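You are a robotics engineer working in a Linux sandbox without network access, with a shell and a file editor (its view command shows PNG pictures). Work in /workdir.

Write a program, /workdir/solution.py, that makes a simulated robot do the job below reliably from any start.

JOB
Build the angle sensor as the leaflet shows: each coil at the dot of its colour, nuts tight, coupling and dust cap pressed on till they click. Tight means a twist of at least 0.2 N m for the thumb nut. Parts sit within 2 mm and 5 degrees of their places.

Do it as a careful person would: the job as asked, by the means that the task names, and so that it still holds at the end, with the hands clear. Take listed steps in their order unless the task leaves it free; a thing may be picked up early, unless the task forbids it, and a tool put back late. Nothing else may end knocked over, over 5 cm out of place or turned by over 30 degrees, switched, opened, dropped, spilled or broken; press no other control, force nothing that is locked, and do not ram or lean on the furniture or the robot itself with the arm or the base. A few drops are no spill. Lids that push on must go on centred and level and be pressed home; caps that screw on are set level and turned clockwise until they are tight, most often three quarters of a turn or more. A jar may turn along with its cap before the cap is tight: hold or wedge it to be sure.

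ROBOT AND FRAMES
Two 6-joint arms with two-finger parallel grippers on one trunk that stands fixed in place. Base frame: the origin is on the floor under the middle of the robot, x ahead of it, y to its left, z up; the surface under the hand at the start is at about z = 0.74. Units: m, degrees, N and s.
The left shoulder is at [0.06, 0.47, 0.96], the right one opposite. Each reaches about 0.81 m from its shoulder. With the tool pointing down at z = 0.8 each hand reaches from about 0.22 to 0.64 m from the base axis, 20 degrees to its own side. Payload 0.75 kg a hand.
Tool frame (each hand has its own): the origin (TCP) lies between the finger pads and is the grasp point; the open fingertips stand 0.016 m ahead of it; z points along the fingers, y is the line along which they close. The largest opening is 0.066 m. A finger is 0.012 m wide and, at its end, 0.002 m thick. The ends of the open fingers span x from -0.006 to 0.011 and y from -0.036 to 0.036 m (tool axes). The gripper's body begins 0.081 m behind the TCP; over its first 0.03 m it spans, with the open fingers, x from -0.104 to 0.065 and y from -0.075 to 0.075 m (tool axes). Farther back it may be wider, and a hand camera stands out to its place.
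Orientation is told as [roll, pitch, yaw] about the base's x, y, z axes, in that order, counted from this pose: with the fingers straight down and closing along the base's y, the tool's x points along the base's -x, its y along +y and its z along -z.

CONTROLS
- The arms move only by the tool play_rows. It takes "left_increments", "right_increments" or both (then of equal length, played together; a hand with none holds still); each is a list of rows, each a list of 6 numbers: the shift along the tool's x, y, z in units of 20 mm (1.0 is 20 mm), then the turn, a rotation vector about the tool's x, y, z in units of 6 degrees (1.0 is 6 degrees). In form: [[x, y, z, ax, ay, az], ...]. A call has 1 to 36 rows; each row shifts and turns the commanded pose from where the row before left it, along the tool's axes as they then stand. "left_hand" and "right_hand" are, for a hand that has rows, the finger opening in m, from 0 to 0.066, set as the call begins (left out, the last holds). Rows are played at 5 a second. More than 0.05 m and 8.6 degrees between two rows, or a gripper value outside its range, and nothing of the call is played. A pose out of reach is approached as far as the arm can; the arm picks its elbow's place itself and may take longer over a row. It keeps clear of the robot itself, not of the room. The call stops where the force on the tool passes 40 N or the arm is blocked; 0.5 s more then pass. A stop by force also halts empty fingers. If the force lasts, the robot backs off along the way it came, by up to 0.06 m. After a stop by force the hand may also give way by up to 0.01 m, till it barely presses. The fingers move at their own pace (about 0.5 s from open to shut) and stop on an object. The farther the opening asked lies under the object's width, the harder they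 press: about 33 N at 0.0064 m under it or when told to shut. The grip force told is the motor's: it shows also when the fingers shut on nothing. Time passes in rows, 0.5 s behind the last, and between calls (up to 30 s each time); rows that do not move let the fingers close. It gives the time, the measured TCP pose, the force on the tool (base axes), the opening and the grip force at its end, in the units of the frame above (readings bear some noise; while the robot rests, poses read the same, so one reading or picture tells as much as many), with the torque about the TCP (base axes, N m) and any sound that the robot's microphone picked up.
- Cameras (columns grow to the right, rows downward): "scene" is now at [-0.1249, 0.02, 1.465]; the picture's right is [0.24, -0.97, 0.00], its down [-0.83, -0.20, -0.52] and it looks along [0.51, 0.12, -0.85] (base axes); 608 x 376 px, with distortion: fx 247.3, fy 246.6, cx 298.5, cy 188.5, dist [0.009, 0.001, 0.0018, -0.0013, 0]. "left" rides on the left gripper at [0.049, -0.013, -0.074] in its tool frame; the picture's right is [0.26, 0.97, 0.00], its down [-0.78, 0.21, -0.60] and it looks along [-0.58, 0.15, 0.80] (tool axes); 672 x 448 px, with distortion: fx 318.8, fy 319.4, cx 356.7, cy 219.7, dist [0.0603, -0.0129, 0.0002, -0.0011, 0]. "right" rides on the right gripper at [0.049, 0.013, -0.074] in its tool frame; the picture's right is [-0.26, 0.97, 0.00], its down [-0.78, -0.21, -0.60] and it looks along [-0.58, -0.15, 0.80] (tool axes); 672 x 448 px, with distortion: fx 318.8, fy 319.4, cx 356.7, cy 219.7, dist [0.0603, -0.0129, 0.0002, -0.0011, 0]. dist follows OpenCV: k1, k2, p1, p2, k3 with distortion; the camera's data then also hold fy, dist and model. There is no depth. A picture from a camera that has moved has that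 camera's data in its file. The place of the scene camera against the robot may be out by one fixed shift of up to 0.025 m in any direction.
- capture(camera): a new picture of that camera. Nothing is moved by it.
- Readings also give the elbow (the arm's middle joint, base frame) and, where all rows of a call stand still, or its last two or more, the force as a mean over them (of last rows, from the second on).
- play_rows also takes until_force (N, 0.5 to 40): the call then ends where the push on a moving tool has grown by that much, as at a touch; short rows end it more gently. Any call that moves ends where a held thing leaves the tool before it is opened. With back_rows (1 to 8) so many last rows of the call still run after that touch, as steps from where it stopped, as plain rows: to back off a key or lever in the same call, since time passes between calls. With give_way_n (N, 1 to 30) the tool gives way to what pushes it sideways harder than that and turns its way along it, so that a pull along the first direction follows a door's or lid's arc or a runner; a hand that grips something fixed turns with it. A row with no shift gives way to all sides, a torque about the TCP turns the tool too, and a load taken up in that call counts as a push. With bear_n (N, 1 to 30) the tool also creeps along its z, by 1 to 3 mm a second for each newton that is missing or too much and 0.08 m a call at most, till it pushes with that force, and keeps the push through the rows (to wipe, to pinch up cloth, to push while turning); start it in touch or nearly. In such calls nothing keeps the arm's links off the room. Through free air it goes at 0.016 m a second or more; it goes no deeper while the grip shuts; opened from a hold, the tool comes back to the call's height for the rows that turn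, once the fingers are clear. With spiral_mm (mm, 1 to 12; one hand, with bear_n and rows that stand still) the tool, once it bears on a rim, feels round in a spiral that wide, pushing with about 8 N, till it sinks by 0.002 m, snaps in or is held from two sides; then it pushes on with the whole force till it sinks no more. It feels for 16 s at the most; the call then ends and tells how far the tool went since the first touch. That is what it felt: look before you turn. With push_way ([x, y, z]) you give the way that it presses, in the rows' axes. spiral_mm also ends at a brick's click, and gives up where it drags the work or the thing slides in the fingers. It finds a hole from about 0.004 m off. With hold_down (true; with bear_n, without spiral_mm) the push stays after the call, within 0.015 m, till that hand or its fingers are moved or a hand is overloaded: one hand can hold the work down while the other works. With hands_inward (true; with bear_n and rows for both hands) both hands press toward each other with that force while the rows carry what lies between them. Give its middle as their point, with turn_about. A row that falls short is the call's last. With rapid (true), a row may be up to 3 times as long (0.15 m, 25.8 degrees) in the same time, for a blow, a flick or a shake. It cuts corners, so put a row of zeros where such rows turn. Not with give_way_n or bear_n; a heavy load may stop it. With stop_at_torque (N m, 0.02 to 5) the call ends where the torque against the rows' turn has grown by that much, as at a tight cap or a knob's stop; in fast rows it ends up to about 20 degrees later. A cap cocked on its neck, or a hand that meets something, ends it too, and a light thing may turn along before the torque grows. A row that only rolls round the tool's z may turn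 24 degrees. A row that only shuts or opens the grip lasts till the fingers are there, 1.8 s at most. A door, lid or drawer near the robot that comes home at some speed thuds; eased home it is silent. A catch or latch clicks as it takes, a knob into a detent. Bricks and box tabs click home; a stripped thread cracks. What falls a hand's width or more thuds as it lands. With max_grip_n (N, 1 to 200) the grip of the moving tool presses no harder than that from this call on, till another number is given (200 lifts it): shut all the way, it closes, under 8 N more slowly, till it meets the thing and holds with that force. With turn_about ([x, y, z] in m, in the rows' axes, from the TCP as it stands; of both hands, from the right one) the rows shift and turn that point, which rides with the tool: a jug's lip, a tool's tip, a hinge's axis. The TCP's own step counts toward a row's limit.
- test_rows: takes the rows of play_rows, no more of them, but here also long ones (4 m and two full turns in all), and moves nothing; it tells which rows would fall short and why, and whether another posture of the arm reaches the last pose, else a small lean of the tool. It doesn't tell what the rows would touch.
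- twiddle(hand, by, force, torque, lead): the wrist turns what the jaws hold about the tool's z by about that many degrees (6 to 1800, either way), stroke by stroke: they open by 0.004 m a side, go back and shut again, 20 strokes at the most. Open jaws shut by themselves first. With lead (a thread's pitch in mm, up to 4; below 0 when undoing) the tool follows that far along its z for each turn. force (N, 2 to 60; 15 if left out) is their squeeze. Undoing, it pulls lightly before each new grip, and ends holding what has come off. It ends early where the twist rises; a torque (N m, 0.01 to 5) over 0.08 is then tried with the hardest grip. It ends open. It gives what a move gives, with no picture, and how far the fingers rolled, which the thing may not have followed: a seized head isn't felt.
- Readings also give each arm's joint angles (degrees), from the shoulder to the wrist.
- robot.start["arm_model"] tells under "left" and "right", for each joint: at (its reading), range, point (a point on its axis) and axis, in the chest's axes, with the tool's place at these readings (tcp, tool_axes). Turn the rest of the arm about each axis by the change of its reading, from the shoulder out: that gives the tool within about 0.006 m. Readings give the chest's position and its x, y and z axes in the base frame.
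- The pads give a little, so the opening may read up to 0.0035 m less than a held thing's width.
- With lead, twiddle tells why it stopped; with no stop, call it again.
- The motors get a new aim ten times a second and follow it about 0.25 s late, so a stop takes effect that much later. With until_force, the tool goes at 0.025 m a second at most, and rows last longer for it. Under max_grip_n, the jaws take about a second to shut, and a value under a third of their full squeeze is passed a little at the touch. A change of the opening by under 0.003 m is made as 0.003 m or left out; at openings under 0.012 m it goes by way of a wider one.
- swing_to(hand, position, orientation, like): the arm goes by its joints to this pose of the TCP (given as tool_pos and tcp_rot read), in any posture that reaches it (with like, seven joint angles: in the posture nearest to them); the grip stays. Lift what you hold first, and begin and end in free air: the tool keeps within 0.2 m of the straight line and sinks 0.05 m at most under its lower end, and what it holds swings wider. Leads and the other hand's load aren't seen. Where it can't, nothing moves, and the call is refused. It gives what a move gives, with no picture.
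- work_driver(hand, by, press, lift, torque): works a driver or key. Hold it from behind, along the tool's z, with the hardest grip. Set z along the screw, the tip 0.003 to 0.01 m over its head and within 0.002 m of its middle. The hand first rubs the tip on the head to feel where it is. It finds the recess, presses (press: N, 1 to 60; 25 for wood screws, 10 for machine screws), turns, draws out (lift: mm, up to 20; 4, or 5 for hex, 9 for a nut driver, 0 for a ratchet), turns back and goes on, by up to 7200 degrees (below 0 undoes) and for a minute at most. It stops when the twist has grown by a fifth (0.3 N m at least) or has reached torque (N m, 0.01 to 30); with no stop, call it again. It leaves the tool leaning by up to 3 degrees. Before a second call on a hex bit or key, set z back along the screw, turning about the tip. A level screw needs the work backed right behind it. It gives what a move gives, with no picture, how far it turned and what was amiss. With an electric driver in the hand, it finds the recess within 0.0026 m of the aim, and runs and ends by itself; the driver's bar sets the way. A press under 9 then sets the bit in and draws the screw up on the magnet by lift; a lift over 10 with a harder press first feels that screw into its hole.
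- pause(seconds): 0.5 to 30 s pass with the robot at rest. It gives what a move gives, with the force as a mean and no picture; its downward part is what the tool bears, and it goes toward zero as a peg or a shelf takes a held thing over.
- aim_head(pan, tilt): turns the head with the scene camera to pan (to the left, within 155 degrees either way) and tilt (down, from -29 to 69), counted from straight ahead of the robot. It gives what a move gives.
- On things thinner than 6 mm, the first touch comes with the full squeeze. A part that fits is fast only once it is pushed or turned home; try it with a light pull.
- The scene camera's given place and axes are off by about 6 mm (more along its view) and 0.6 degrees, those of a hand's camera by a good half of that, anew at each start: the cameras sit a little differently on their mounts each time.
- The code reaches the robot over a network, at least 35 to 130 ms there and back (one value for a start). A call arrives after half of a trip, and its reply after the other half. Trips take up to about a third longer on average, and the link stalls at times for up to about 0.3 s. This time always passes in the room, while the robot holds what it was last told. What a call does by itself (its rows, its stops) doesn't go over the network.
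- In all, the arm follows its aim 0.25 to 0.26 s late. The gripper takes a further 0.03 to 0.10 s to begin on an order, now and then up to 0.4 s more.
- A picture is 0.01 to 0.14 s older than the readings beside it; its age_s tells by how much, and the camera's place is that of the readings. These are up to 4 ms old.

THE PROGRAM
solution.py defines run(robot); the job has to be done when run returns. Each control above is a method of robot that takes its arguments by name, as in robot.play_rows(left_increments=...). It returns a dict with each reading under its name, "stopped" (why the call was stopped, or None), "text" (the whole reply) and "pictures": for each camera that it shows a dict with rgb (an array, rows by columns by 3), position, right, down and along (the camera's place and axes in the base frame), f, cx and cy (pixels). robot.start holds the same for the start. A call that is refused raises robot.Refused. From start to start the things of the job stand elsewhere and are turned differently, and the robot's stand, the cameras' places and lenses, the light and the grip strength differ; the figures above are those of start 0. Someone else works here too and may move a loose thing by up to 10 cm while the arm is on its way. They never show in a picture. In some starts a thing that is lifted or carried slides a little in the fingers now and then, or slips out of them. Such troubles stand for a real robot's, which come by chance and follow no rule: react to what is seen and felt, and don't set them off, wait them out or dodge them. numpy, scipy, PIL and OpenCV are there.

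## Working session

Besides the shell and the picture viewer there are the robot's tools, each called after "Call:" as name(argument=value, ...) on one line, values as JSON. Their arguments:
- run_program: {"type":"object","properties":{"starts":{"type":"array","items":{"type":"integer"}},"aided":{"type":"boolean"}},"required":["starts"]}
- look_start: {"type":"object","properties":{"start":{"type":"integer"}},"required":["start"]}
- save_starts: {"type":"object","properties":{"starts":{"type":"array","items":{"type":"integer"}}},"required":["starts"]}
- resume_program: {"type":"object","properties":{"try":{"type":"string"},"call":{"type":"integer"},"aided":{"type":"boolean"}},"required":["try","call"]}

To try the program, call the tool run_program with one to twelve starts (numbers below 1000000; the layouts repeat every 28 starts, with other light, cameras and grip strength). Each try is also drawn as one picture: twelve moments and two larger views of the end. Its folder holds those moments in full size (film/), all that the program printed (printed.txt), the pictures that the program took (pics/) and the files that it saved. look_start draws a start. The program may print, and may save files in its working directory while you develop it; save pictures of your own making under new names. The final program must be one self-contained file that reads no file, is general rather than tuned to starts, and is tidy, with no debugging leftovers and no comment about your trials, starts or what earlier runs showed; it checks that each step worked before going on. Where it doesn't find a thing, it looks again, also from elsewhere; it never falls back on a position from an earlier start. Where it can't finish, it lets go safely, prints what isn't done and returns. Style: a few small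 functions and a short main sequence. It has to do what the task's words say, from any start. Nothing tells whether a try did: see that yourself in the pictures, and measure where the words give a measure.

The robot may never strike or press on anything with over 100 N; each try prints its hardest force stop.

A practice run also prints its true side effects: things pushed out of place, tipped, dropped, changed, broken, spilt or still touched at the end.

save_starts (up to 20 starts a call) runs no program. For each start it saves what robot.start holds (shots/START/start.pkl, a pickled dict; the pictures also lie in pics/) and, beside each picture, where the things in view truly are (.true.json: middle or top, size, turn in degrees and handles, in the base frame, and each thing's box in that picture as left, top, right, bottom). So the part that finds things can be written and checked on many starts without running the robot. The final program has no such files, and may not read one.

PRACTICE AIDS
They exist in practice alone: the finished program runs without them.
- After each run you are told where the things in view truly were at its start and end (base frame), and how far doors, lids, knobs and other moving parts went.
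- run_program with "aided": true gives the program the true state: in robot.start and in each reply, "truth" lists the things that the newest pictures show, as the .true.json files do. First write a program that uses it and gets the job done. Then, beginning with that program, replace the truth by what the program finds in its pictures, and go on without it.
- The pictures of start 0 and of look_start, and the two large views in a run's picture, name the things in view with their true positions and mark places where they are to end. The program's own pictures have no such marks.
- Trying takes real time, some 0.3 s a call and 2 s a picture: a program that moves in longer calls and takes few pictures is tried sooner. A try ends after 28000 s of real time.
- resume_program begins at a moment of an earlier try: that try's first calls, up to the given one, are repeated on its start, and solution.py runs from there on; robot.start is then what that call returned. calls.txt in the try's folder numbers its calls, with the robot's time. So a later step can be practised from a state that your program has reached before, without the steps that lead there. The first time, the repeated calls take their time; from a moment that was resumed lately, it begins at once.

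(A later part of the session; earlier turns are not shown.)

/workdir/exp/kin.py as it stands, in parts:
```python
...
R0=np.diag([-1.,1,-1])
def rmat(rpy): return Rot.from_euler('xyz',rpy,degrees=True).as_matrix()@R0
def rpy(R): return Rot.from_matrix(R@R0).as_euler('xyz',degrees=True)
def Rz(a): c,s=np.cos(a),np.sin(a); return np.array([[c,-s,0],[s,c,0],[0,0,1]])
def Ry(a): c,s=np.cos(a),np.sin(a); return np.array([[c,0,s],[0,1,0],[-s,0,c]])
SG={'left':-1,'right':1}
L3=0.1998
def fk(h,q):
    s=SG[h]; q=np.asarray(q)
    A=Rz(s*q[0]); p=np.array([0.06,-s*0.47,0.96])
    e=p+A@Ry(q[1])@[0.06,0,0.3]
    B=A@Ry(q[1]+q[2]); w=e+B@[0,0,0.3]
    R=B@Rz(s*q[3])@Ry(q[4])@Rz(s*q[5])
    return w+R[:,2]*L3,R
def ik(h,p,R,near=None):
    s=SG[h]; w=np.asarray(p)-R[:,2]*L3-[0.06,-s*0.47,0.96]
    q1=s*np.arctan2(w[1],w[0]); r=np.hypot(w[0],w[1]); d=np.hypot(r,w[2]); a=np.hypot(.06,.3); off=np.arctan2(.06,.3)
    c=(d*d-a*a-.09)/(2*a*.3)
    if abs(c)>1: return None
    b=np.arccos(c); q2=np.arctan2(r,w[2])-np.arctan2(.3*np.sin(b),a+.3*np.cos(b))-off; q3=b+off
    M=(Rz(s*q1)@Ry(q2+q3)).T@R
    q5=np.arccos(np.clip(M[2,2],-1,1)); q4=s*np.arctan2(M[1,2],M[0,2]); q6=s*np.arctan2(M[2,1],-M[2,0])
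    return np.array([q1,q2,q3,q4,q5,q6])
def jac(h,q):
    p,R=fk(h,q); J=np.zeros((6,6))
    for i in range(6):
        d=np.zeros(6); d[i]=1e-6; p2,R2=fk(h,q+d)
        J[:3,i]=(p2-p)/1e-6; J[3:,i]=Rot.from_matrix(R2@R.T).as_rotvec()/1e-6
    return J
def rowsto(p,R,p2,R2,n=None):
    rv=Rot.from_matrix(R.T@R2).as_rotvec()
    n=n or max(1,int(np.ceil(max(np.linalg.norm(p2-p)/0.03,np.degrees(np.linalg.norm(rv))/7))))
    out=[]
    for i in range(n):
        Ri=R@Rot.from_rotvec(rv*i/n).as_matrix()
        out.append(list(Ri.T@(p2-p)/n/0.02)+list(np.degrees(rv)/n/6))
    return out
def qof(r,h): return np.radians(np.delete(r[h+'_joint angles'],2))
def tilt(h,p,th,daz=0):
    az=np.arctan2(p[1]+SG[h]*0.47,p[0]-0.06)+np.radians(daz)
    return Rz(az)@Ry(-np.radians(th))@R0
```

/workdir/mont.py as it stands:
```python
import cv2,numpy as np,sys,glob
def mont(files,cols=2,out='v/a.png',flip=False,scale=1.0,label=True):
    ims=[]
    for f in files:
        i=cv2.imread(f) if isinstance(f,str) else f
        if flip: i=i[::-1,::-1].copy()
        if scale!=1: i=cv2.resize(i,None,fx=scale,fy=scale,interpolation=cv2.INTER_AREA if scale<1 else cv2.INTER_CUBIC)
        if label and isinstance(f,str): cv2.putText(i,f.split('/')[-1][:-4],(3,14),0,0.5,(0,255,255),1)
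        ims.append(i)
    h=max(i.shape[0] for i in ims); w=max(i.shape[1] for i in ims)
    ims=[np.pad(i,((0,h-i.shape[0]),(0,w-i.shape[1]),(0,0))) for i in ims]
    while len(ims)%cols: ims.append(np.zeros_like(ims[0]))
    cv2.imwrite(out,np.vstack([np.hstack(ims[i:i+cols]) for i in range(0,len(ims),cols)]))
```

```bash
cd /workdir; cat > t2.py <<'EOF'
import sys; sys.path.insert(0,'exp')
from kin import *
np.set_printoptions(precision=2,suppress=True,linewidth=200)
for s in (0,1):
    log=pickle.load(open(f'runs/006_start{s}/log.pkl','rb'))
    cur=None
    for j,q,r in log:
        qm=ik('left',r['left_tool_pos'],rmat(r['left_tcp_rot']))
        qr=qof(r,'left')
        tau=jac('left',qr).T@np.r_[r['left_ft_force'],r['left_wrist_torque']]
        if isinstance(j,str): print('\n',j,np.degrees(q-qm),np.degrees(qm-qr),tau,(fk('left',qr)[0]-r['left_tool_pos'])*1000); q0=q; continue
        if j!=cur: print('\n joint',j,end=' '); cur=j
        print('%.2f:%.2f(%.1f)'%(np.degrees(q-q0)[j],np.degrees(qm-q0)[j],tau[j]),end=' ')
EOF
python3 t2.py
```

```text
 sw [-0.02 -0.49 -1.14 -0.03 -0.47 -0.16] [-0.01 -0.12  0.11  0.03 -0.09 -0.04] [-0.1   0.48  2.54  0.1   1.95  0.12] [ 0.06 -0.05 -0.65]

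 pause [-0.06 -0.52 -1.13  0.11 -0.35 -0.28] [ 0.03 -0.08  0.19 -0.11 -0.11  0.18] [-0.37  0.97  3.05  0.01  2.21  0.08] [ 0.3  -0.27  0.24]

 joint 0 0.25:0.13(-0.1) 0.50:0.27(0.1) 0.75:0.62(-0.0) 1.00:0.91(-0.3) 1.50:1.39(0.0) 1.25:1.40(-0.1) 1.00:1.39(0.7) 0.75:1.10(0.4) 0.50:0.74(0.0) 0.25:0.72(-0.2) 0.00:0.32(0.3) -0.25:-0.02(-0.1) -0.75:-0.53(-0.2) -0.50:-0.54(-0.1) -0.25:-0.53(-0.4) 0.00:-0.24(-0.7) 
 joint 1 0.25:0.70(-1.2) 0.50:1.19(0.5) 0.75:1.23(-0.6) 1.00:1.41(-0.4) 1.50:1.81(-1.3) 1.25:1.85(0.1) 1.00:1.80(0.8) 0.75:1.83(0.5) 0.50:1.84(1.6) 0.25:1.78(0.7) 0.00:1.78(1.4) -0.25:1.80(1.9) -0.75:1.40(1.7) -0.50:1.43(0.4) -0.25:1.44(0.6) 0.00:1.49(1.3) 
 joint 2 0.25:0.46(-1.2) 0.50:0.97(-2.6) 0.75:1.35(-2.0) 1.00:1.46(-1.3) 1.50:1.71(0.7) 1.25:1.66(-0.8) 1.00:1.59(1.0) 0.75:1.51(-1.7) 0.50:1.49(2.2) 0.25:1.35(0.2) 0.00:0.87(2.5) -0.25:0.80(0.8) -0.75:0.08(1.9) -0.50:-0.04(-1.6) -0.25:0.06(-2.6) 0.00:0.14(-0.9) 
 joint 3 0.50:0.03(-0.1) 1.00:0.49(0.1) 1.50:1.03(-0.1) 2.00:1.62(-0.0) 3.00:2.54(0.0) 2.50:2.61(0.1) 2.00:2.38(-0.1) 1.50:1.71(-0.1) 1.00:1.39(0.1) 0.50:0.58(-0.1) 0.00:0.04(-0.0) -0.50:-0.43(-0.1) -1.50:-1.40(-0.1) -1.00:-1.08(0.0) -0.50:-0.56(-0.1) 0.00:-0.08(-0.0) 
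 joint 4 0.50:0.52(-0.2) 1.00:0.97(-0.2) 1.50:1.39(-0.5) 2.00:1.87(0.5) 3.00:3.22(0.8) 2.50:2.95(0.6) 2.00:2.63(1.3) 1.50:1.91(0.2) 1.00:1.10(-1.3) 0.50:0.92(-0.5) 0.00:0.38(-0.1) -0.50:0.03(-0.5) -1.50:-1.02(0.1) -1.00:-0.94(-0.4) -0.50:-0.58(-0.9) 0.00:0.10(-0.4) 
 joint 5 0.50:0.04(-0.1) 1.00:0.48(-0.1) 1.50:0.81(-0.1) 2.00:1.91(-0.1) 3.00:2.70(-0.1) 2.50:2.57(0.0) 2.00:2.23(0.1) 1.50:2.07(0.0) 1.00:1.33(0.1) 0.50:0.72(0.1) 0.00:0.58(0.1) -0.50:-0.04(0.2) -1.50:-1.22(0.1) -1.00:-1.38(-0.0) -0.50:-0.95(-0.1) 0.00:-0.56(-0.0) 
 sw [-0.37 -1.15 -0.06  0.15  0.01 -0.15] [ 0.05 -0.09  0.15  0.05 -0.15  0.05] [-0.04 -0.08 -1.81  0.02 -1.    0.01] [0.47 0.19 0.09]

 pause [-0.36 -1.16 -0.08  0.15 -0.06 -0.14] [ 0.04 -0.08  0.06  0.05  0.01  0.04] [ 0.34 -0.05 -2.2   0.12 -1.23 -0.01] [ 0.52  0.14 -0.14]

 joint 0 0.25:0.37(0.2) 0.50:0.34(-0.0) 0.75:0.56(-0.2) 1.00:0.85(-0.4) 1.50:1.04(-0.5) 1.25:1.04(-0.1) 1.00:1.04(0.2) 0.75:0.90(0.2) 0.50:0.60(0.1) 0.25:0.38(0.3) 0.00:0.10(0.5) -0.25:-0.09(0.4) -0.75:-0.54(0.3) -0.50:-0.54(0.1) -0.25:-0.54(0.0) 0.00:-0.23(-0.4) 
 joint 1 0.25:0.93(-0.4) 0.50:0.93(-0.6) 0.75:1.08(-0.6) 1.00:1.09(-0.8) 1.50:1.67(-0.5) 1.25:1.66(-0.4) 1.00:1.65(-0.0) 0.75:1.64(-0.1) 0.50:1.56(0.0) 0.25:1.46(1.1) 0.00:1.06(0.3) -0.25:1.03(0.5) -0.75:0.52(0.6) -0.50:0.52(0.0) -0.25:0.57(-0.1) 0.00:0.52(-0.0) 
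 joint 2 0.25:0.30(-1.1) 0.50:0.68(-1.5) 0.75:1.08(-1.1) 1.00:1.04(-1.8) 1.50:1.58(-1.3) 1.25:1.62(0.3) 1.00:1.59(1.4) 0.75:1.60(1.6) 0.50:1.04(1.7) 0.25:0.98(1.2) 0.00:0.97(2.1) -0.25:0.27(2.0) -0.75:0.16(1.7) -0.50:0.16(0.4) -0.25:0.16(0.1) 0.00:0.18(-1.3) 
 joint 3 0.50:0.36(0.1) 1.00:0.57(-0.0) 1.50:1.28(-0.0) 2.00:1.74(0.1) 3.00:2.72(0.0) 2.50:2.74(0.1) 2.00:2.38(0.2) 1.50:1.70(-0.0) 1.00:1.20(0.2) 0.50:0.36(-0.0) 0.00:0.39(0.1) -0.50:0.03(0.1) -1.50:-1.58(-0.0) -1.00:-0.95(-0.0) -0.50:-0.89(-0.1) 0.00:0.03(0.1) 
 joint 4 0.50:0.19(-0.8) 1.00:1.21(-0.2) 1.50:1.56(-0.3) 2.00:2.04(0.0) 3.00:3.28(0.1) 2.50:3.02(0.9) 2.00:2.61(0.2) 1.50:1.62(0.1) 1.00:1.54(0.3) 0.50:0.37(-0.8) 0.00:-0.08(-0.3) -0.50:-0.47(-0.5) -1.50:-1.53(-0.9) -1.00:-1.44(-0.7) -0.50:-0.63(0.3) 0.00:-0.17(-0.2) 
 joint 5 0.50:0.15(-0.1) 1.00:0.50(-0.0) 1.50:0.99(-0.2) 2.00:1.15(-0.0) 3.00:2.41(-0.1) 2.50:2.76(-0.1) 2.00:2.19(0.0) 1.50:1.57(0.0) 1.00:1.66(0.1) 0.50:1.38(0.1) 0.00:-0.05(0.0) -0.50:-0.09(0.1) -1.50:-0.89(0.1) -1.00:-1.10(0.0) -0.50:-0.45(-0.1) 0.00:-0.41(-0.1) 
 sw [ 0.08 -0.66 -0.78 -0.06 -0.86 -0.33] [-0.01 -0.04  0.05  0.06 -0.01  0.03] [0.14 0.67 2.66 0.09 1.99 0.09] [ 0.16 -0.06 -0.16]

 pause [ 0.08 -0.69 -0.77  0.02 -0.33 -0.27] [-0.01 -0.11  0.14 -0.02 -0.13  0.07] [0.19 0.09 1.67 0.19 1.42 0.15] [-0.06 -0.19 -0.42]

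 joint 0 0.25:-0.09(-0.2) 0.50:0.13(-0.2) 0.75:0.50(-0.3) 1.00:0.76(-0.1) 1.50:1.25(0.3) 1.25:1.27(0.3) 1.00:1.25(0.1) 0.75:1.17(-0.1) 0.50:0.76(0.3) 0.25:0.56(0.6) 0.00:0.44(0.6) -0.25:0.07(0.1) -0.75:-0.49(0.5) -0.50:-0.50(0.4) -0.25:-0.48(-0.4) 0.00:-0.46(-0.3) 
 joint 1 0.25:0.93(-1.5) 0.50:1.13(-0.8) 0.75:1.33(-0.2) 1.00:1.49(-1.5) 1.50:2.12(-0.1) 1.25:2.10(-0.9) 1.00:2.10(1.1) 0.75:2.14(-0.4) 0.50:2.13(0.2) 0.25:2.13(0.3) 0.00:2.13(1.1) -0.25:1.65(0.5) -0.75:1.54(1.3) -0.50:1.38(-0.5) -0.25:1.33(-0.4) 0.00:1.35(-0.4) 
 joint 2 0.25:0.76(-1.8) 0.50:0.88(-0.5) 0.75:0.84(-2.0) 1.00:1.36(1.1) 1.50:2.08(-0.7) 1.25:2.08(2.1) 1.00:1.56(0.7) 0.75:1.50(2.2) 0.50:1.47(0.7) 0.25:0.90(2.3) 0.00:0.70(1.2) -0.25:0.19(1.6) -0.75:0.22(-1.1) -0.50:0.20(0.7) -0.25:0.33(-2.0) 0.00:0.45(-1.6) 
 joint 3 0.50:0.25(-0.2) 1.00:0.51(0.0) 1.50:1.25(-0.1) 2.00:1.66(0.0) 3.00:2.74(-0.0) 2.50:2.46(0.1) 2.00:2.38(-0.0) 1.50:1.58(0.0) 1.00:1.18(0.2) 0.50:0.84(0.1) 0.00:0.09(-0.1) -0.50:-0.45(-0.1) -1.50:-1.30(-0.0) -1.00:-1.30(0.0) -0.50:-0.62(-0.1) 0.00:0.10(-0.2) 
 joint 4 0.50:0.62(-0.0) 1.00:0.67(-1.5) 1.50:1.32(-1.4) 2.00:2.11(-0.6) 3.00:2.81(-1.0) 2.50:2.50(-0.9) 2.00:2.00(-1.4) 1.50:1.55(-1.5) 1.00:1.17(-0.7) 0.50:0.90(-0.2) 0.00:0.41(0.5) -0.50:-0.05(0.0) -1.50:-1.07(0.7) -1.00:-1.07(0.1) -0.50:-0.12(0.6) 0.00:0.07(-0.4) 
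 joint 5 0.50:0.19(-0.0) 1.00:0.39(-0.1) 1.50:1.17(-0.1) 2.00:1.63(-0.1) 3.00:2.68(-0.0) 2.50:2.67(-0.1) 2.00:2.77(0.1) 1.50:2.04(0.1) 1.00:1.57(0.1) 0.50:0.72(0.1) 0.00:0.38(0.0) -0.50:0.24(0.1) -1.50:-1.09(0.1) -1.00:-1.09(-0.0) -0.50:-0.57(-0.1) 0.00:-0.13(-0.1) 
 sw [-0.37 -1.26  0.1   0.13 -0.24 -0.04] [-0.05 -0.08  0.09 -0.03 -0.1   0.04] [ 0.21 -0.33 -2.22  0.17 -1.15  0.06] [-0.1  -0.35 -0.12]

 pause [-0.39 -1.19 -0.1   0.13 -0.11 -0.06] [-0.03 -0.05  0.19 -0.03 -0.14  0.06] [ 0.2  -0.01 -1.78  0.12 -1.    0.02] [ 0.45 -0.56  0.54]

 joint 0 0.25:0.38(-0.1) 0.50:0.39(-0.0) 0.75:0.42(-0.0) 1.00:0.69(0.0) 1.50:0.98(-0.1) 1.25:1.12(-0.1) 1.00:1.16(0.2) 0.75:1.12(-0.0) 0.50:1.05(0.2) 0.25:0.70(0.2) 0.00:0.18(0.2) -0.25:0.05(0.4) -0.75:-0.42(0.1) -0.50:-0.43(-0.2) -0.25:-0.43(-0.2) 0.00:-0.05(-0.4) 
 joint 1 0.25:0.86(-0.3) 0.50:0.86(-0.5) 0.75:0.86(-1.2) 1.00:1.10(-0.6) 1.50:1.68(-0.3) 1.25:1.69(-0.1) 1.00:1.69(0.1) 0.75:1.70(-0.1) 0.50:1.69(0.6) 0.25:1.08(-0.1) 0.00:1.06(0.4) -0.25:0.85(0.5) -0.75:0.37(0.5) -0.50:0.38(0.4) -0.25:0.39(0.1) 0.00:0.38(-0.1) 
 joint 2 0.25:0.46(-1.0) 0.50:0.67(-1.2) 0.75:0.71(-1.0) 1.00:1.18(-1.4) 1.50:1.55(-1.0) 1.25:1.60(-0.5) 1.00:1.55(0.7) 0.75:1.54(1.2) 0.50:1.31(1.8) 0.25:0.94(1.0) 0.00:0.66(2.0) -0.25:0.32(1.5) -0.75:0.08(1.9) -0.50:0.06(1.2) -0.25:0.17(-1.3) 0.00:0.14(-0.8) 
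 joint 3 0.50:0.59(-0.1) 1.00:0.93(0.0) 1.50:0.93(-0.2) 2.00:1.76(0.1) 3.00:2.58(0.0) 2.50:2.40(-0.1) 2.00:1.71(-0.0) 1.50:1.60(0.2) 1.00:1.02(-0.1) 0.50:0.29(-0.0) 0.00:0.23(0.1) -0.50:-0.53(0.0) -1.50:-1.10(0.3) -1.00:-1.05(0.2) -0.50:-0.69(-0.2) 0.00:-0.34(-0.2) 
 joint 4 0.50:0.53(0.1) 1.00:0.53(-0.5) 1.50:1.33(-0.6) 2.00:2.02(-0.2) 3.00:3.01(-0.6) 2.50:2.60(-0.1) 2.00:2.19(-0.3) 1.50:1.94(0.0) 1.00:1.46(0.5) 0.50:0.68(-0.1) 0.00:0.29(-0.1) -0.50:-0.11(-0.3) -1.50:-1.10(-0.1) -1.00:-0.81(-0.1) -0.50:-0.51(-0.1) 0.00:0.18(0.2) 
 joint 5 0.50:0.41(-0.1) 1.00:0.36(-0.0) 1.50:0.79(-0.1) 2.00:1.90(-0.1) 3.00:2.10(-0.2) 2.50:2.40(0.0) 2.00:1.85(0.0) 1.50:1.82(0.1) 1.00:1.23(0.1) 0.50:1.09(0.1) 0.00:0.78(0.1) -0.50:0.30(0.1) -1.50:-1.02(0.1) -1.00:-1.24(0.0) -0.50:-0.52(-0.0) 0.00:0.01(-0.1) 
```

```bash
cd /workdir; cat > t3.py <<'EOF'
import sys; sys.path.insert(0,'exp')
from kin import *
np.set_printoptions(precision=4,suppress=True,linewidth=200)
o=[]
for s in range(0,28):
    d=pickle.load(open(f'shots/{s}/start.pkl','rb'))
    for h in SG:
        m=d['arm_model'][h];P=np.array(m['point']);q=np.radians(np.delete(m['at'],2))
        e=(Rz(SG[h]*q[0])@Ry(q[1])).T@(P[3]-P[1]); f=(Rz(SG[h]*q[0])@Ry(q[1]+q[2])).T@(P[5]-P[3])
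        p,R=fk(h,q); t=R.T@(np.array(m['tcp'])-P[5])
        o.append(np.r_[e,f,t,np.array(m['tcp'])+[0,0,.96]-d[h+'_tool_pos'],p-d[h+'_tool_pos']])
o=np.array(o);print(o.mean(0));print(o.std(0))
np.set_printoptions(precision=2)
log=pickle.load(open(f'runs/006_start0/log.pkl','rb'))
for j,q,r in log[:50]:
    qm=ik('left',r['left_tool_pos'],rmat(r['left_tcp_rot']))
    print(j,r['clock'],np.degrees(qm-q),np.degrees(qm-log[0][1]),(r['left_tool_pos']-fk('left',q)[0])*1000)
EOF
python3 t3.py
```

```text
[ 0.0595  0.      0.3    -0.      0.      0.3    -0.0001  0.      0.1997 -0.      0.0001 -0.      0.0002  0.0001 -0.0002]
[0.     0.     0.     0.     0.     0.     0.     0.     0.     0.0001 0.0001 0.0001 0.0001 0.0003 0.0002]
sw 3.1 [0.02 0.49 1.14 0.03 0.47 0.16] [0.02 0.49 1.14 0.03 0.47 0.16] [ -5.    4.3 -13.3]
pause 4.7 [ 0.06  0.52  1.13 -0.11  0.35  0.28] [ 0.06  0.52  1.13 -0.11  0.35  0.28] [ -4.7   4.  -13.4]
0 5.5 [-0.12  0.55  1.15 -0.17  0.3   0.18] [ 0.13  0.55  1.15 -0.17  0.3   0.18] [ -3.16   5.52 -13.8 ]
0 6.2 [-0.23  0.53  1.15 -0.19  0.23  0.23] [ 0.27  0.53  1.15 -0.19  0.23  0.23] [ -2.12   6.22 -13.4 ]
0 7.0 [-0.13  0.64  0.94 -0.17  0.32  0.18] [ 0.62  0.64  0.94 -0.17  0.32  0.18] [ -2.56   5.02 -13.4 ]
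0 7.7 [-0.09  0.61  0.99 -0.16  0.2   0.17] [ 0.91  0.61  0.99 -0.16  0.2   0.17] [ -2.7    4.62 -13.2 ]
0 8.5 [-0.11  0.68  0.85 -0.22  0.26  0.09] [ 1.39  0.68  0.85 -0.22  0.26  0.09] [ -2.15   4.67 -13.2 ]
0 9.2 [ 0.15  0.67  0.88 -0.23  0.25  0.1 ] [ 1.4   0.67  0.88 -0.23  0.25  0.1 ] [ -4.13   2.8  -13.2 ]
0 10.0 [ 0.39  0.68  0.85 -0.22  0.26  0.09] [ 1.39  0.68  0.85 -0.22  0.26  0.09] [ -5.9    0.92 -13.2 ]
0 10.7 [ 0.35  0.65  0.9  -0.23  0.26  0.1 ] [ 1.1   0.65  0.9  -0.23  0.26  0.1 ] [ -5.66   1.32 -13.1 ]
0 11.5 [ 0.24  0.65  0.89 -0.2   0.26  0.03] [ 0.74  0.65  0.89 -0.2   0.26  0.03] [ -4.92   2.02 -13.1 ]
0 12.2 [ 0.47  0.66  0.88 -0.31  0.26  0.07] [ 0.72  0.66  0.88 -0.31  0.26  0.07] [ -6.36   0.52 -13.1 ]
0 13.0 [ 0.32  0.62  0.9  -0.31  0.18  0.07] [ 0.32  0.62  0.9  -0.31  0.18  0.07] [ -5.1   1.5 -12.7]
0 13.8 [ 0.23  0.74  0.76  0.1   0.31 -0.01] [-0.02  0.74  0.76  0.1   0.31 -0.01] [ -5.23   1.18 -13.2 ]
0 14.5 [ 0.22  0.74  0.77  0.1   0.29 -0.02] [-0.53  0.74  0.77  0.1   0.29 -0.02] [ -5.16   1.2  -13.3 ]
0 15.3 [-0.04  0.74  0.76  0.11  0.29 -0.04] [-0.54  0.74  0.76  0.11  0.29 -0.04] [ -3.25   3.24 -13.3 ]
0 16.0 [-0.28  0.73  0.79 -0.02  0.28  0.05] [-0.53  0.73  0.79 -0.02  0.28  0.05] [ -1.33   5.38 -13.3 ]
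0 16.8 [-0.24  0.78  0.67 -0.01  0.34  0.03] [-0.24  0.78  0.67 -0.01  0.34  0.03] [ -1.4   4.9 -13.2]
1 17.6 [-0.17  0.45  0.84 -0.05 -0.35  0.11] [-0.17  0.7   0.84 -0.05 -0.35  0.11] [-0.6   3.31 -9.85]
1 18.3 [-0.05  0.69  0.52 -0.3   0.38  0.28] [-0.05  1.19  0.52 -0.3   0.38  0.28] [ -1.89   3.7  -11.29]
1 19.1 [-0.06  0.48  0.58 -0.3   0.19  0.27] [-0.06  1.23  0.58 -0.3   0.19  0.27] [-1.48  3.39 -9.14]
1 19.9 [-0.03  0.41  0.74 -0.31  0.15  0.31] [-0.03  1.41  0.74 -0.31  0.15  0.31] [-2.05  3.57 -9.39]
1 20.6 [-0.05  0.31  0.74 -0.3  -0.26  0.29] [-0.05  1.81  0.74 -0.3  -0.26  0.29] [-0.98  2.81 -7.79]
1 21.4 [-0.05  0.6   0.67 -0.3  -0.12  0.28] [-0.05  1.85  0.67 -0.3  -0.12  0.28] [ -1.22   3.05 -10.54]
1 22.1 [-0.05  0.8   0.76 -0.3   0.33  0.28] [-0.05  1.8   0.76 -0.3   0.33  0.28] [ -2.65   4.47 -13.89]
1 22.9 [-0.06  1.08  0.7  -0.17  0.37  0.2 ] [-0.06  1.83  0.7  -0.17  0.37  0.2 ] [ -2.88   4.29 -16.44]
1 23.6 [-0.06  1.34  0.69 -0.17  0.47  0.2 ] [-0.06  1.84  0.69 -0.17  0.47  0.2 ] [ -3.19   4.6  -19.29]
1 24.4 [-0.04  1.53  0.62 -0.18  0.11  0.22] [-0.04  1.78  0.62 -0.18  0.11  0.22] [ -2.3    3.51 -20.35]
1 25.2 [-0.05  1.78  0.61 -0.18  0.32  0.21] [-0.05  1.78  0.61 -0.18  0.32  0.21] [ -2.8   4.1 -23.2]
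1 25.9 [-0.05  2.05  0.61 -0.18  0.4   0.21] [-0.05  1.8   0.61 -0.18  0.4   0.21] [ -3.09   4.39 -26.15]
1 26.7 [-0.06  2.15  0.62 -0.17  0.18  0.19] [-0.06  1.4   0.62 -0.17  0.18  0.19] [ -2.45   3.94 -27.06]
1 27.4 [-0.05  1.93  0.5  -0.18 -0.12  0.21] [-0.05  1.43  0.5  -0.18 -0.12  0.21] [ -1.37   2.76 -23.51]
1 28.2 [-0.05  1.69  0.53 -0.1   0.03  0.26] [-0.05  1.44  0.53 -0.1   0.03  0.26] [ -1.89   2.99 -21.45]
1 28.9 [-0.06  1.49  0.39 -0.1   0.42  0.25] [-0.06  1.49  0.39 -0.1   0.42  0.25] [ -2.3   3.4 -18.9]
2 29.7 [-0.06  1.46  0.21 -0.1   0.38  0.25] [-0.06  1.46  0.46 -0.1   0.38  0.25] [ -1.66   2.79 -17.34]
2 30.5 [-0.07  1.41  0.47 -0.09  0.02  0.23] [-0.07  1.41  0.97 -0.09  0.02  0.23] [ -1.52   2.88 -17.99]
2 31.2 [-0.05  1.5   0.6  -0.18 -0.16  0.22] [-0.05  1.5   1.35 -0.18 -0.16  0.22] [ -1.67   2.97 -19.55]
2 32.0 [-0.06  1.45  0.46 -0.17 -0.11  0.2 ] [-0.06  1.45  1.46 -0.17 -0.11  0.2 ] [ -1.21   2.75 -18.11]
2 32.8 [-0.06  1.42  0.21 -0.17  0.47  0.2 ] [-0.06  1.42  1.71 -0.17  0.47  0.2 ] [ -1.88   3.29 -16.84]
2 33.5 [-0.05  1.45  0.41 -0.1   0.5   0.26] [-0.05  1.45  1.66 -0.1   0.5   0.26] [ -2.75   3.72 -18.47]
2 34.3 [-0.06  1.47  0.59 -0.29  0.44  0.26] [-0.06  1.47  1.59 -0.29  0.44  0.26] [ -2.71   4.65 -19.81]
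2 35.0 [-0.07  1.49  0.76 -0.29 -0.    0.26] [-0.07  1.49  1.51 -0.29 -0.    0.26] [ -2.17   4.17 -20.65]
2 35.8 [-0.07  1.43  0.99 -0.29  0.17  0.26] [-0.07  1.43  1.49 -0.29  0.17  0.26] [ -3.22   5.18 -21.79]
2 36.5 [-0.04  1.42  1.1  -0.3   0.13  0.29] [-0.04  1.42  1.35 -0.3   0.13  0.29] [ -3.56   5.19 -22.34]
2 37.3 [-0.05  1.42  0.87 -0.3   0.41  0.28] [-0.05  1.42  0.87 -0.3   0.41  0.28] [ -3.4   5.1 -21.3]
2 38.1 [-0.08  1.43  1.05 -0.28  0.17  0.24] [-0.08  1.43  0.8  -0.28  0.17  0.24] [ -3.13   5.3  -22.26]
2 38.8 [-0.06  1.39  0.83 -0.29  0.53  0.27] [-0.06  1.39  0.08 -0.29  0.53  0.27] [ -3.29   5.19 -20.99]
2 39.6 [-0.06  1.44  0.46 -0.29  0.29  0.26] [-0.06  1.44 -0.04 -0.29  0.29  0.26] [ -1.66   3.7  -18.82]
2 40.3 [-0.06  1.45  0.31 -0.3  -0.01  0.27] [-0.06  1.45  0.06 -0.3  -0.01  0.27] [ -0.53   2.6  -17.46]
2 41.1 [-0.05  1.47  0.14 -0.1   0.19  0.26] [-0.05  1.47  0.14 -0.1   0.19  0.26] [ -1.    2.1 -16.8]
```

View /workdir/runs/006_start0/film.png

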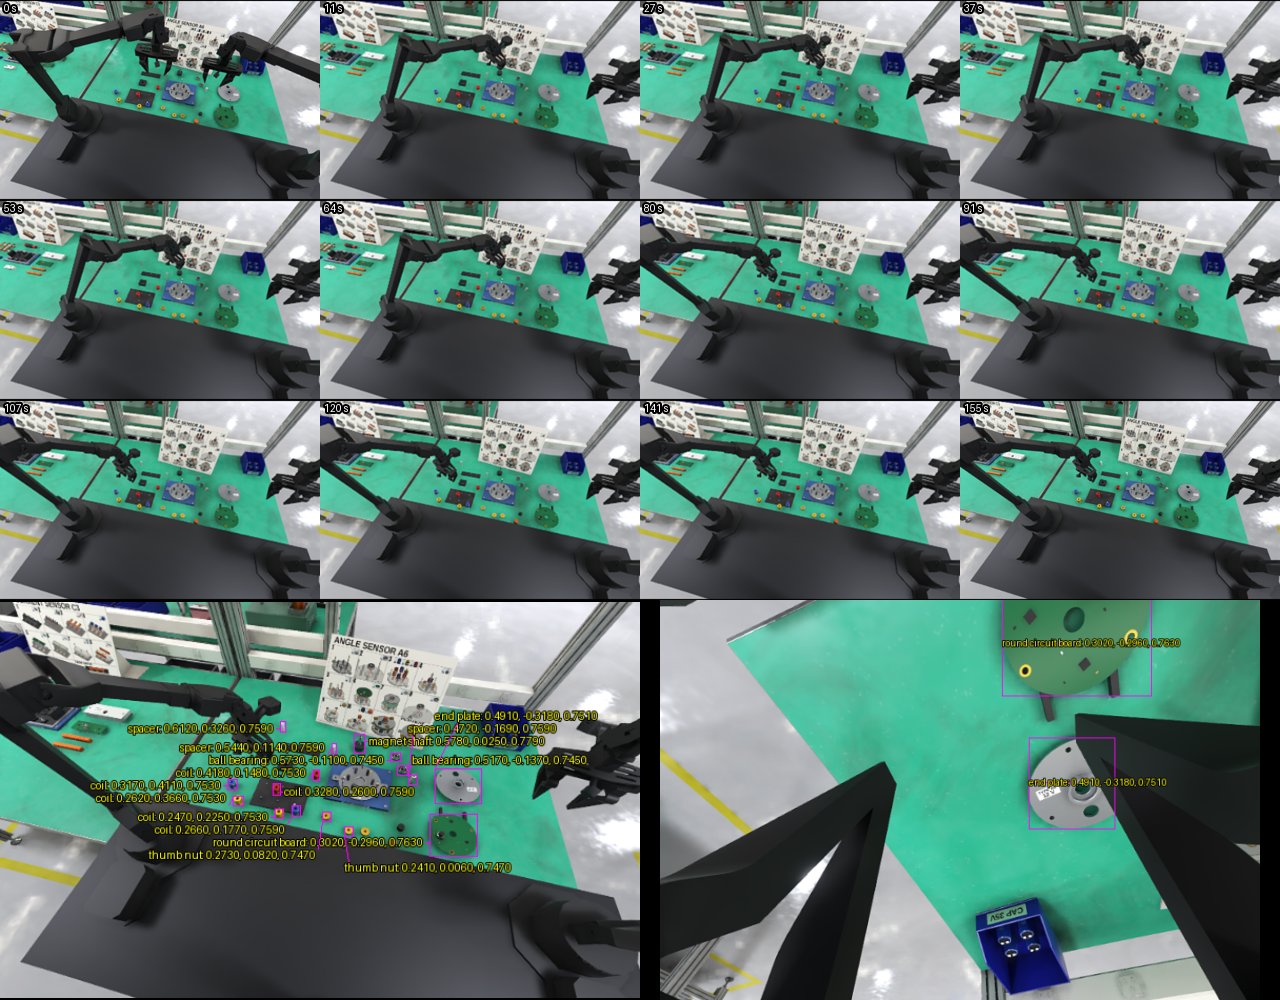

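```bash
cd /workdir; python3 -c "
import cv2,glob
for f in sorted(glob.glob('runs/006_start0/film/*'))[:2]+['runs/006_start0/film.png']: print(f,cv2.imread(f).shape)"; sed -i 's/\[0.06,0,0.3\]/[0.0595,0,0.3]/; s/np.hypot(.06,.3)/np.hypot(.0595,.3)/; s/np.arctan2(.06,.3)/np.arctan2(.0595,.3)/; s/L3=0.1998/L3=0.1997/' exp/kin.py; python3 t3.py | head -3
```

```text
runs/006_start0/film/00_0s.png (400, 640, 3)
runs/006_start0/film/01_11s.png (400, 640, 3)
runs/006_start0/film.png (1000, 1280, 3)
[ 0.0595  0.      0.3    -0.      0.      0.3    -0.0001  0.      0.1997 -0.      0.0001 -0.     -0.0001  0.0001  0.    ]
[0.     0.     0.     0.     0.     0.     0.     0.     0.     0.0001 0.0001 0.0001 0.0001 0.0001 0.0001]
sw 3.1 [0.02 0.6  1.01 0.03 0.49 0.16] [0.02 0.6  1.01 0.03 0.49 0.16] [ -4.68   4.   -13.69]
```

```bash
cd /workdir; cat >> exp/kin.py <<'EOF'
CAMP={h:np.array([0.049,0.013*SG[h],-0.074]) for h in SG}
def feasible(h,p,R,dmax=0.595):
    q=ik(h,p,R)
    if q is None: return False
    w=p-R[:,2]*L3-[0.06,-SG[h]*0.47,0.96]
    d=np.degrees(q)
    return np.linalg.norm(w)<dmax and d[2]<165 and abs(d[3])<165 and 12<d[4]<120 and abs(d[5])<168 and -95<d[1]<68
class Arm:
    def __init__(s,robot,h,log):
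        s.r=robot;s.h=h;s.log=log;s.last=robot.start
        s.p=np.array(robot.start[h+'_tool_pos']);s.R=rmat(robot.start[h+'_tcp_rot'])
    def swing(s,p,R):
        s.last=s.r.swing_to(hand=s.h,position=list(p),orientation=list(rpy(R)),like=list(np.insert(np.degrees(ik(s.h,np.array(p),R)),2,0)));s.p=np.array(p);s.R=R
    def go(s,p,R,n=None,**k):
        rows=rowsto(s.p,s.R,np.array(p),R,n)
        s.last=s.r.play_rows(**{s.h+'_increments':rows},**k);s.p=np.array(p);s.R=R
        return s.last
    def grip(s,w,n=3,**k):
        s.last=s.r.play_rows(**{s.h+'_increments':[[0]*6]*n,s.h+'_hand':w},**k);return s.last
    def snap(s,cam=None,tag=None):
        r=s.r.pause(seconds=0.5)
        c=s.r.capture(camera=cam or s.h)
        s.log.append(dict(h=s.h,cam=cam or s.h,tag=tag,r=r,pic=c['pictures'][cam or s.h],truth=c.get('truth'),cmd=(s.p,s.R)))
EOF
cat > exp/e2.py <<'EOF'
def run(robot):
    log=[];rng=np.random.default_rng(0)
    A={h:Arm(robot,h,log) for h in SG}
    for h in SG: A[h].swing([0.3,-0.42*SG[h],1.02],R0)
    robot.aim_head(pan=0,tilt=50); A['left'].snap('scene')
    T=np.array([0.405,-0.005,0.76])
    for h in SG:
        a=A[h];n=0
        while n<16:
            th=rng.uniform(-15,40);daz=rng.uniform(-70,70);d=rng.uniform(0.17,0.28)
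            R=tilt(h,T,th,daz)@Rz(np.radians(rng.uniform(-25,25)))
            v=np.array([-0.35+rng.uniform(-.1,.1),-SG[h]*0.12,0.9]);v/=np.linalg.norm(v)
            p=T-R@(CAMP[h]+d*v)
            if p[2]<0.86 or (p+R@[0.065,0,-0.081])[2]<0.87 or not feasible(h,p,R): continue
            a.go(p,R) if n else a.swing(p,R)
            a.snap(tag='base');n+=1
        a.swing([0.3,-0.42*SG[h],1.02],R0)
        for w in (0.045,0.03,0.02,0.012,0.0,0.066):
            a.grip(w);a.snap(tag='finger')
    L,Rr=A['left'],A['right']
    C=np.array([0.38,0.1,0.98])
    R=Rz(np.radians(75))@Ry(np.radians(-68))@R0
    Rr.swing(C+[0,0,0.07]-R@(CAMP['right']+0.27*np.array([-.4,-.1,.9])),R)
    L.swing(C,R0)
    for yaw in (0,-45,-90,-135,-180):
        L.go(C,Rz(np.radians(yaw))@R0);L.snap('right','grip')
    L.go(C,Rz(np.radians(-90))@R0);L.grip(0.024)
    for yaw in (-90,-45,0):
        L.go(C,Rz(np.radians(yaw))@R0);L.snap('right','grip')
    pickle.dump(log,open('log.pkl','wb'))
EOF
cat exp/kin.py exp/e2.py > solution.py
```

```text
(no output)
```

Call:
run_program(starts=[0], aided=true)

```text
start 0: the program ran to its end; ended at 178 s after 167 calls; force stops 0; side effects: none; picture: runs/007_start0/film.png
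truly, at the start (base frame, m): coil middle [0.328, 0.26, 0.759], turned 67.0 degrees; coil middle [0.262, 0.366, 0.753], turned -124.0 degrees; coil middle [0.266, 0.177, 0.759], turned -90.0 degrees; coil middle [0.418, 0.148, 0.753], turned 80.0 degrees; coil middle [0.247, 0.225, 0.753], turned 107.0 degrees; coil middle [0.317, 0.411, 0.753], turned -1.0 degrees; ball bearing middle [0.517, -0.137, 0.745], turned -89.0 degrees; ball bearing middle [0.573, -0.11, 0.745], turned 113.0 degrees; magnet shaft middle [0.578, 0.025, 0.779], turned -77.0 degrees; spacer middle [0.544, 0.114, 0.759], turned -112.0 degrees; spacer middle [0.472, -0.169, 0.759], turned 136.0 degrees; spacer middle [0.612, 0.326, 0.759], turned 155.0 degrees; round circuit board middle [0.302, -0.296, 0.763], turned -155.0 degrees; end plate middle [0.491, -0.318, 0.751], turned 96.0 degrees; thumb nut middle [0.273, 0.082, 0.747], turned -62.0 degrees; thumb nut middle [0.241, 0.006, 0.747], turned -85.0 degrees
truly, at the end (base frame, m): coil middle [0.328, 0.26, 0.759], turned 67.0 degrees; coil middle [0.262, 0.366, 0.753], turned -124.0 degrees; coil middle [0.266, 0.177, 0.759], turned -90.0 degrees; coil middle [0.418, 0.148, 0.753], turned 80.0 degrees; coil middle [0.247, 0.225, 0.753], turned 107.0 degrees; coil middle [0.317, 0.411, 0.753], turned -1.0 degrees; ball bearing middle [0.517, -0.137, 0.745], turned -89.0 degrees; ball bearing middle [0.573, -0.11, 0.745], turned 113.0 degrees; magnet shaft middle [0.578, 0.025, 0.779], turned -77.0 degrees; spacer middle [0.544, 0.114, 0.759], turned -112.0 degrees; spacer middle [0.472, -0.169, 0.759], turned 136.0 degrees; spacer middle [0.612, 0.326, 0.759], turned 155.0 degrees; round circuit board middle [0.302, -0.296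, 0.763], turned -155.0 degrees; end plate middle [0.491, -0.318, 0.751], turned 96.0 degrees; thumb nut middle [0.273, 0.082, 0.747], turned -62.0 degrees; thumb nut middle [0.241, 0.006, 0.747], turned -85.0 degrees
```

```bash
cd /workdir; cat > t4.py <<'EOF'
import pickle
from mont import *
log=pickle.load(open('runs/007_start0/log.pkl','rb'))
im=lambda t:[l['pic']['rgb'][...,::-1].copy() for l in log if l['tag']==t]
g=im('grip'); g=[(255*(i/255.)**0.55).astype(np.uint8)[::-1,::-1] for i in g]
mont(g,3,'v/a.png')
b=im('base')
for i,x in enumerate(b): cv2.putText(x,str(i),(5,40),0,1.2,(0,255,255),2)
mont(b,6,'v/b.png',scale=0.45)
EOF
python3 t4.py
```

```text
(no output)
```

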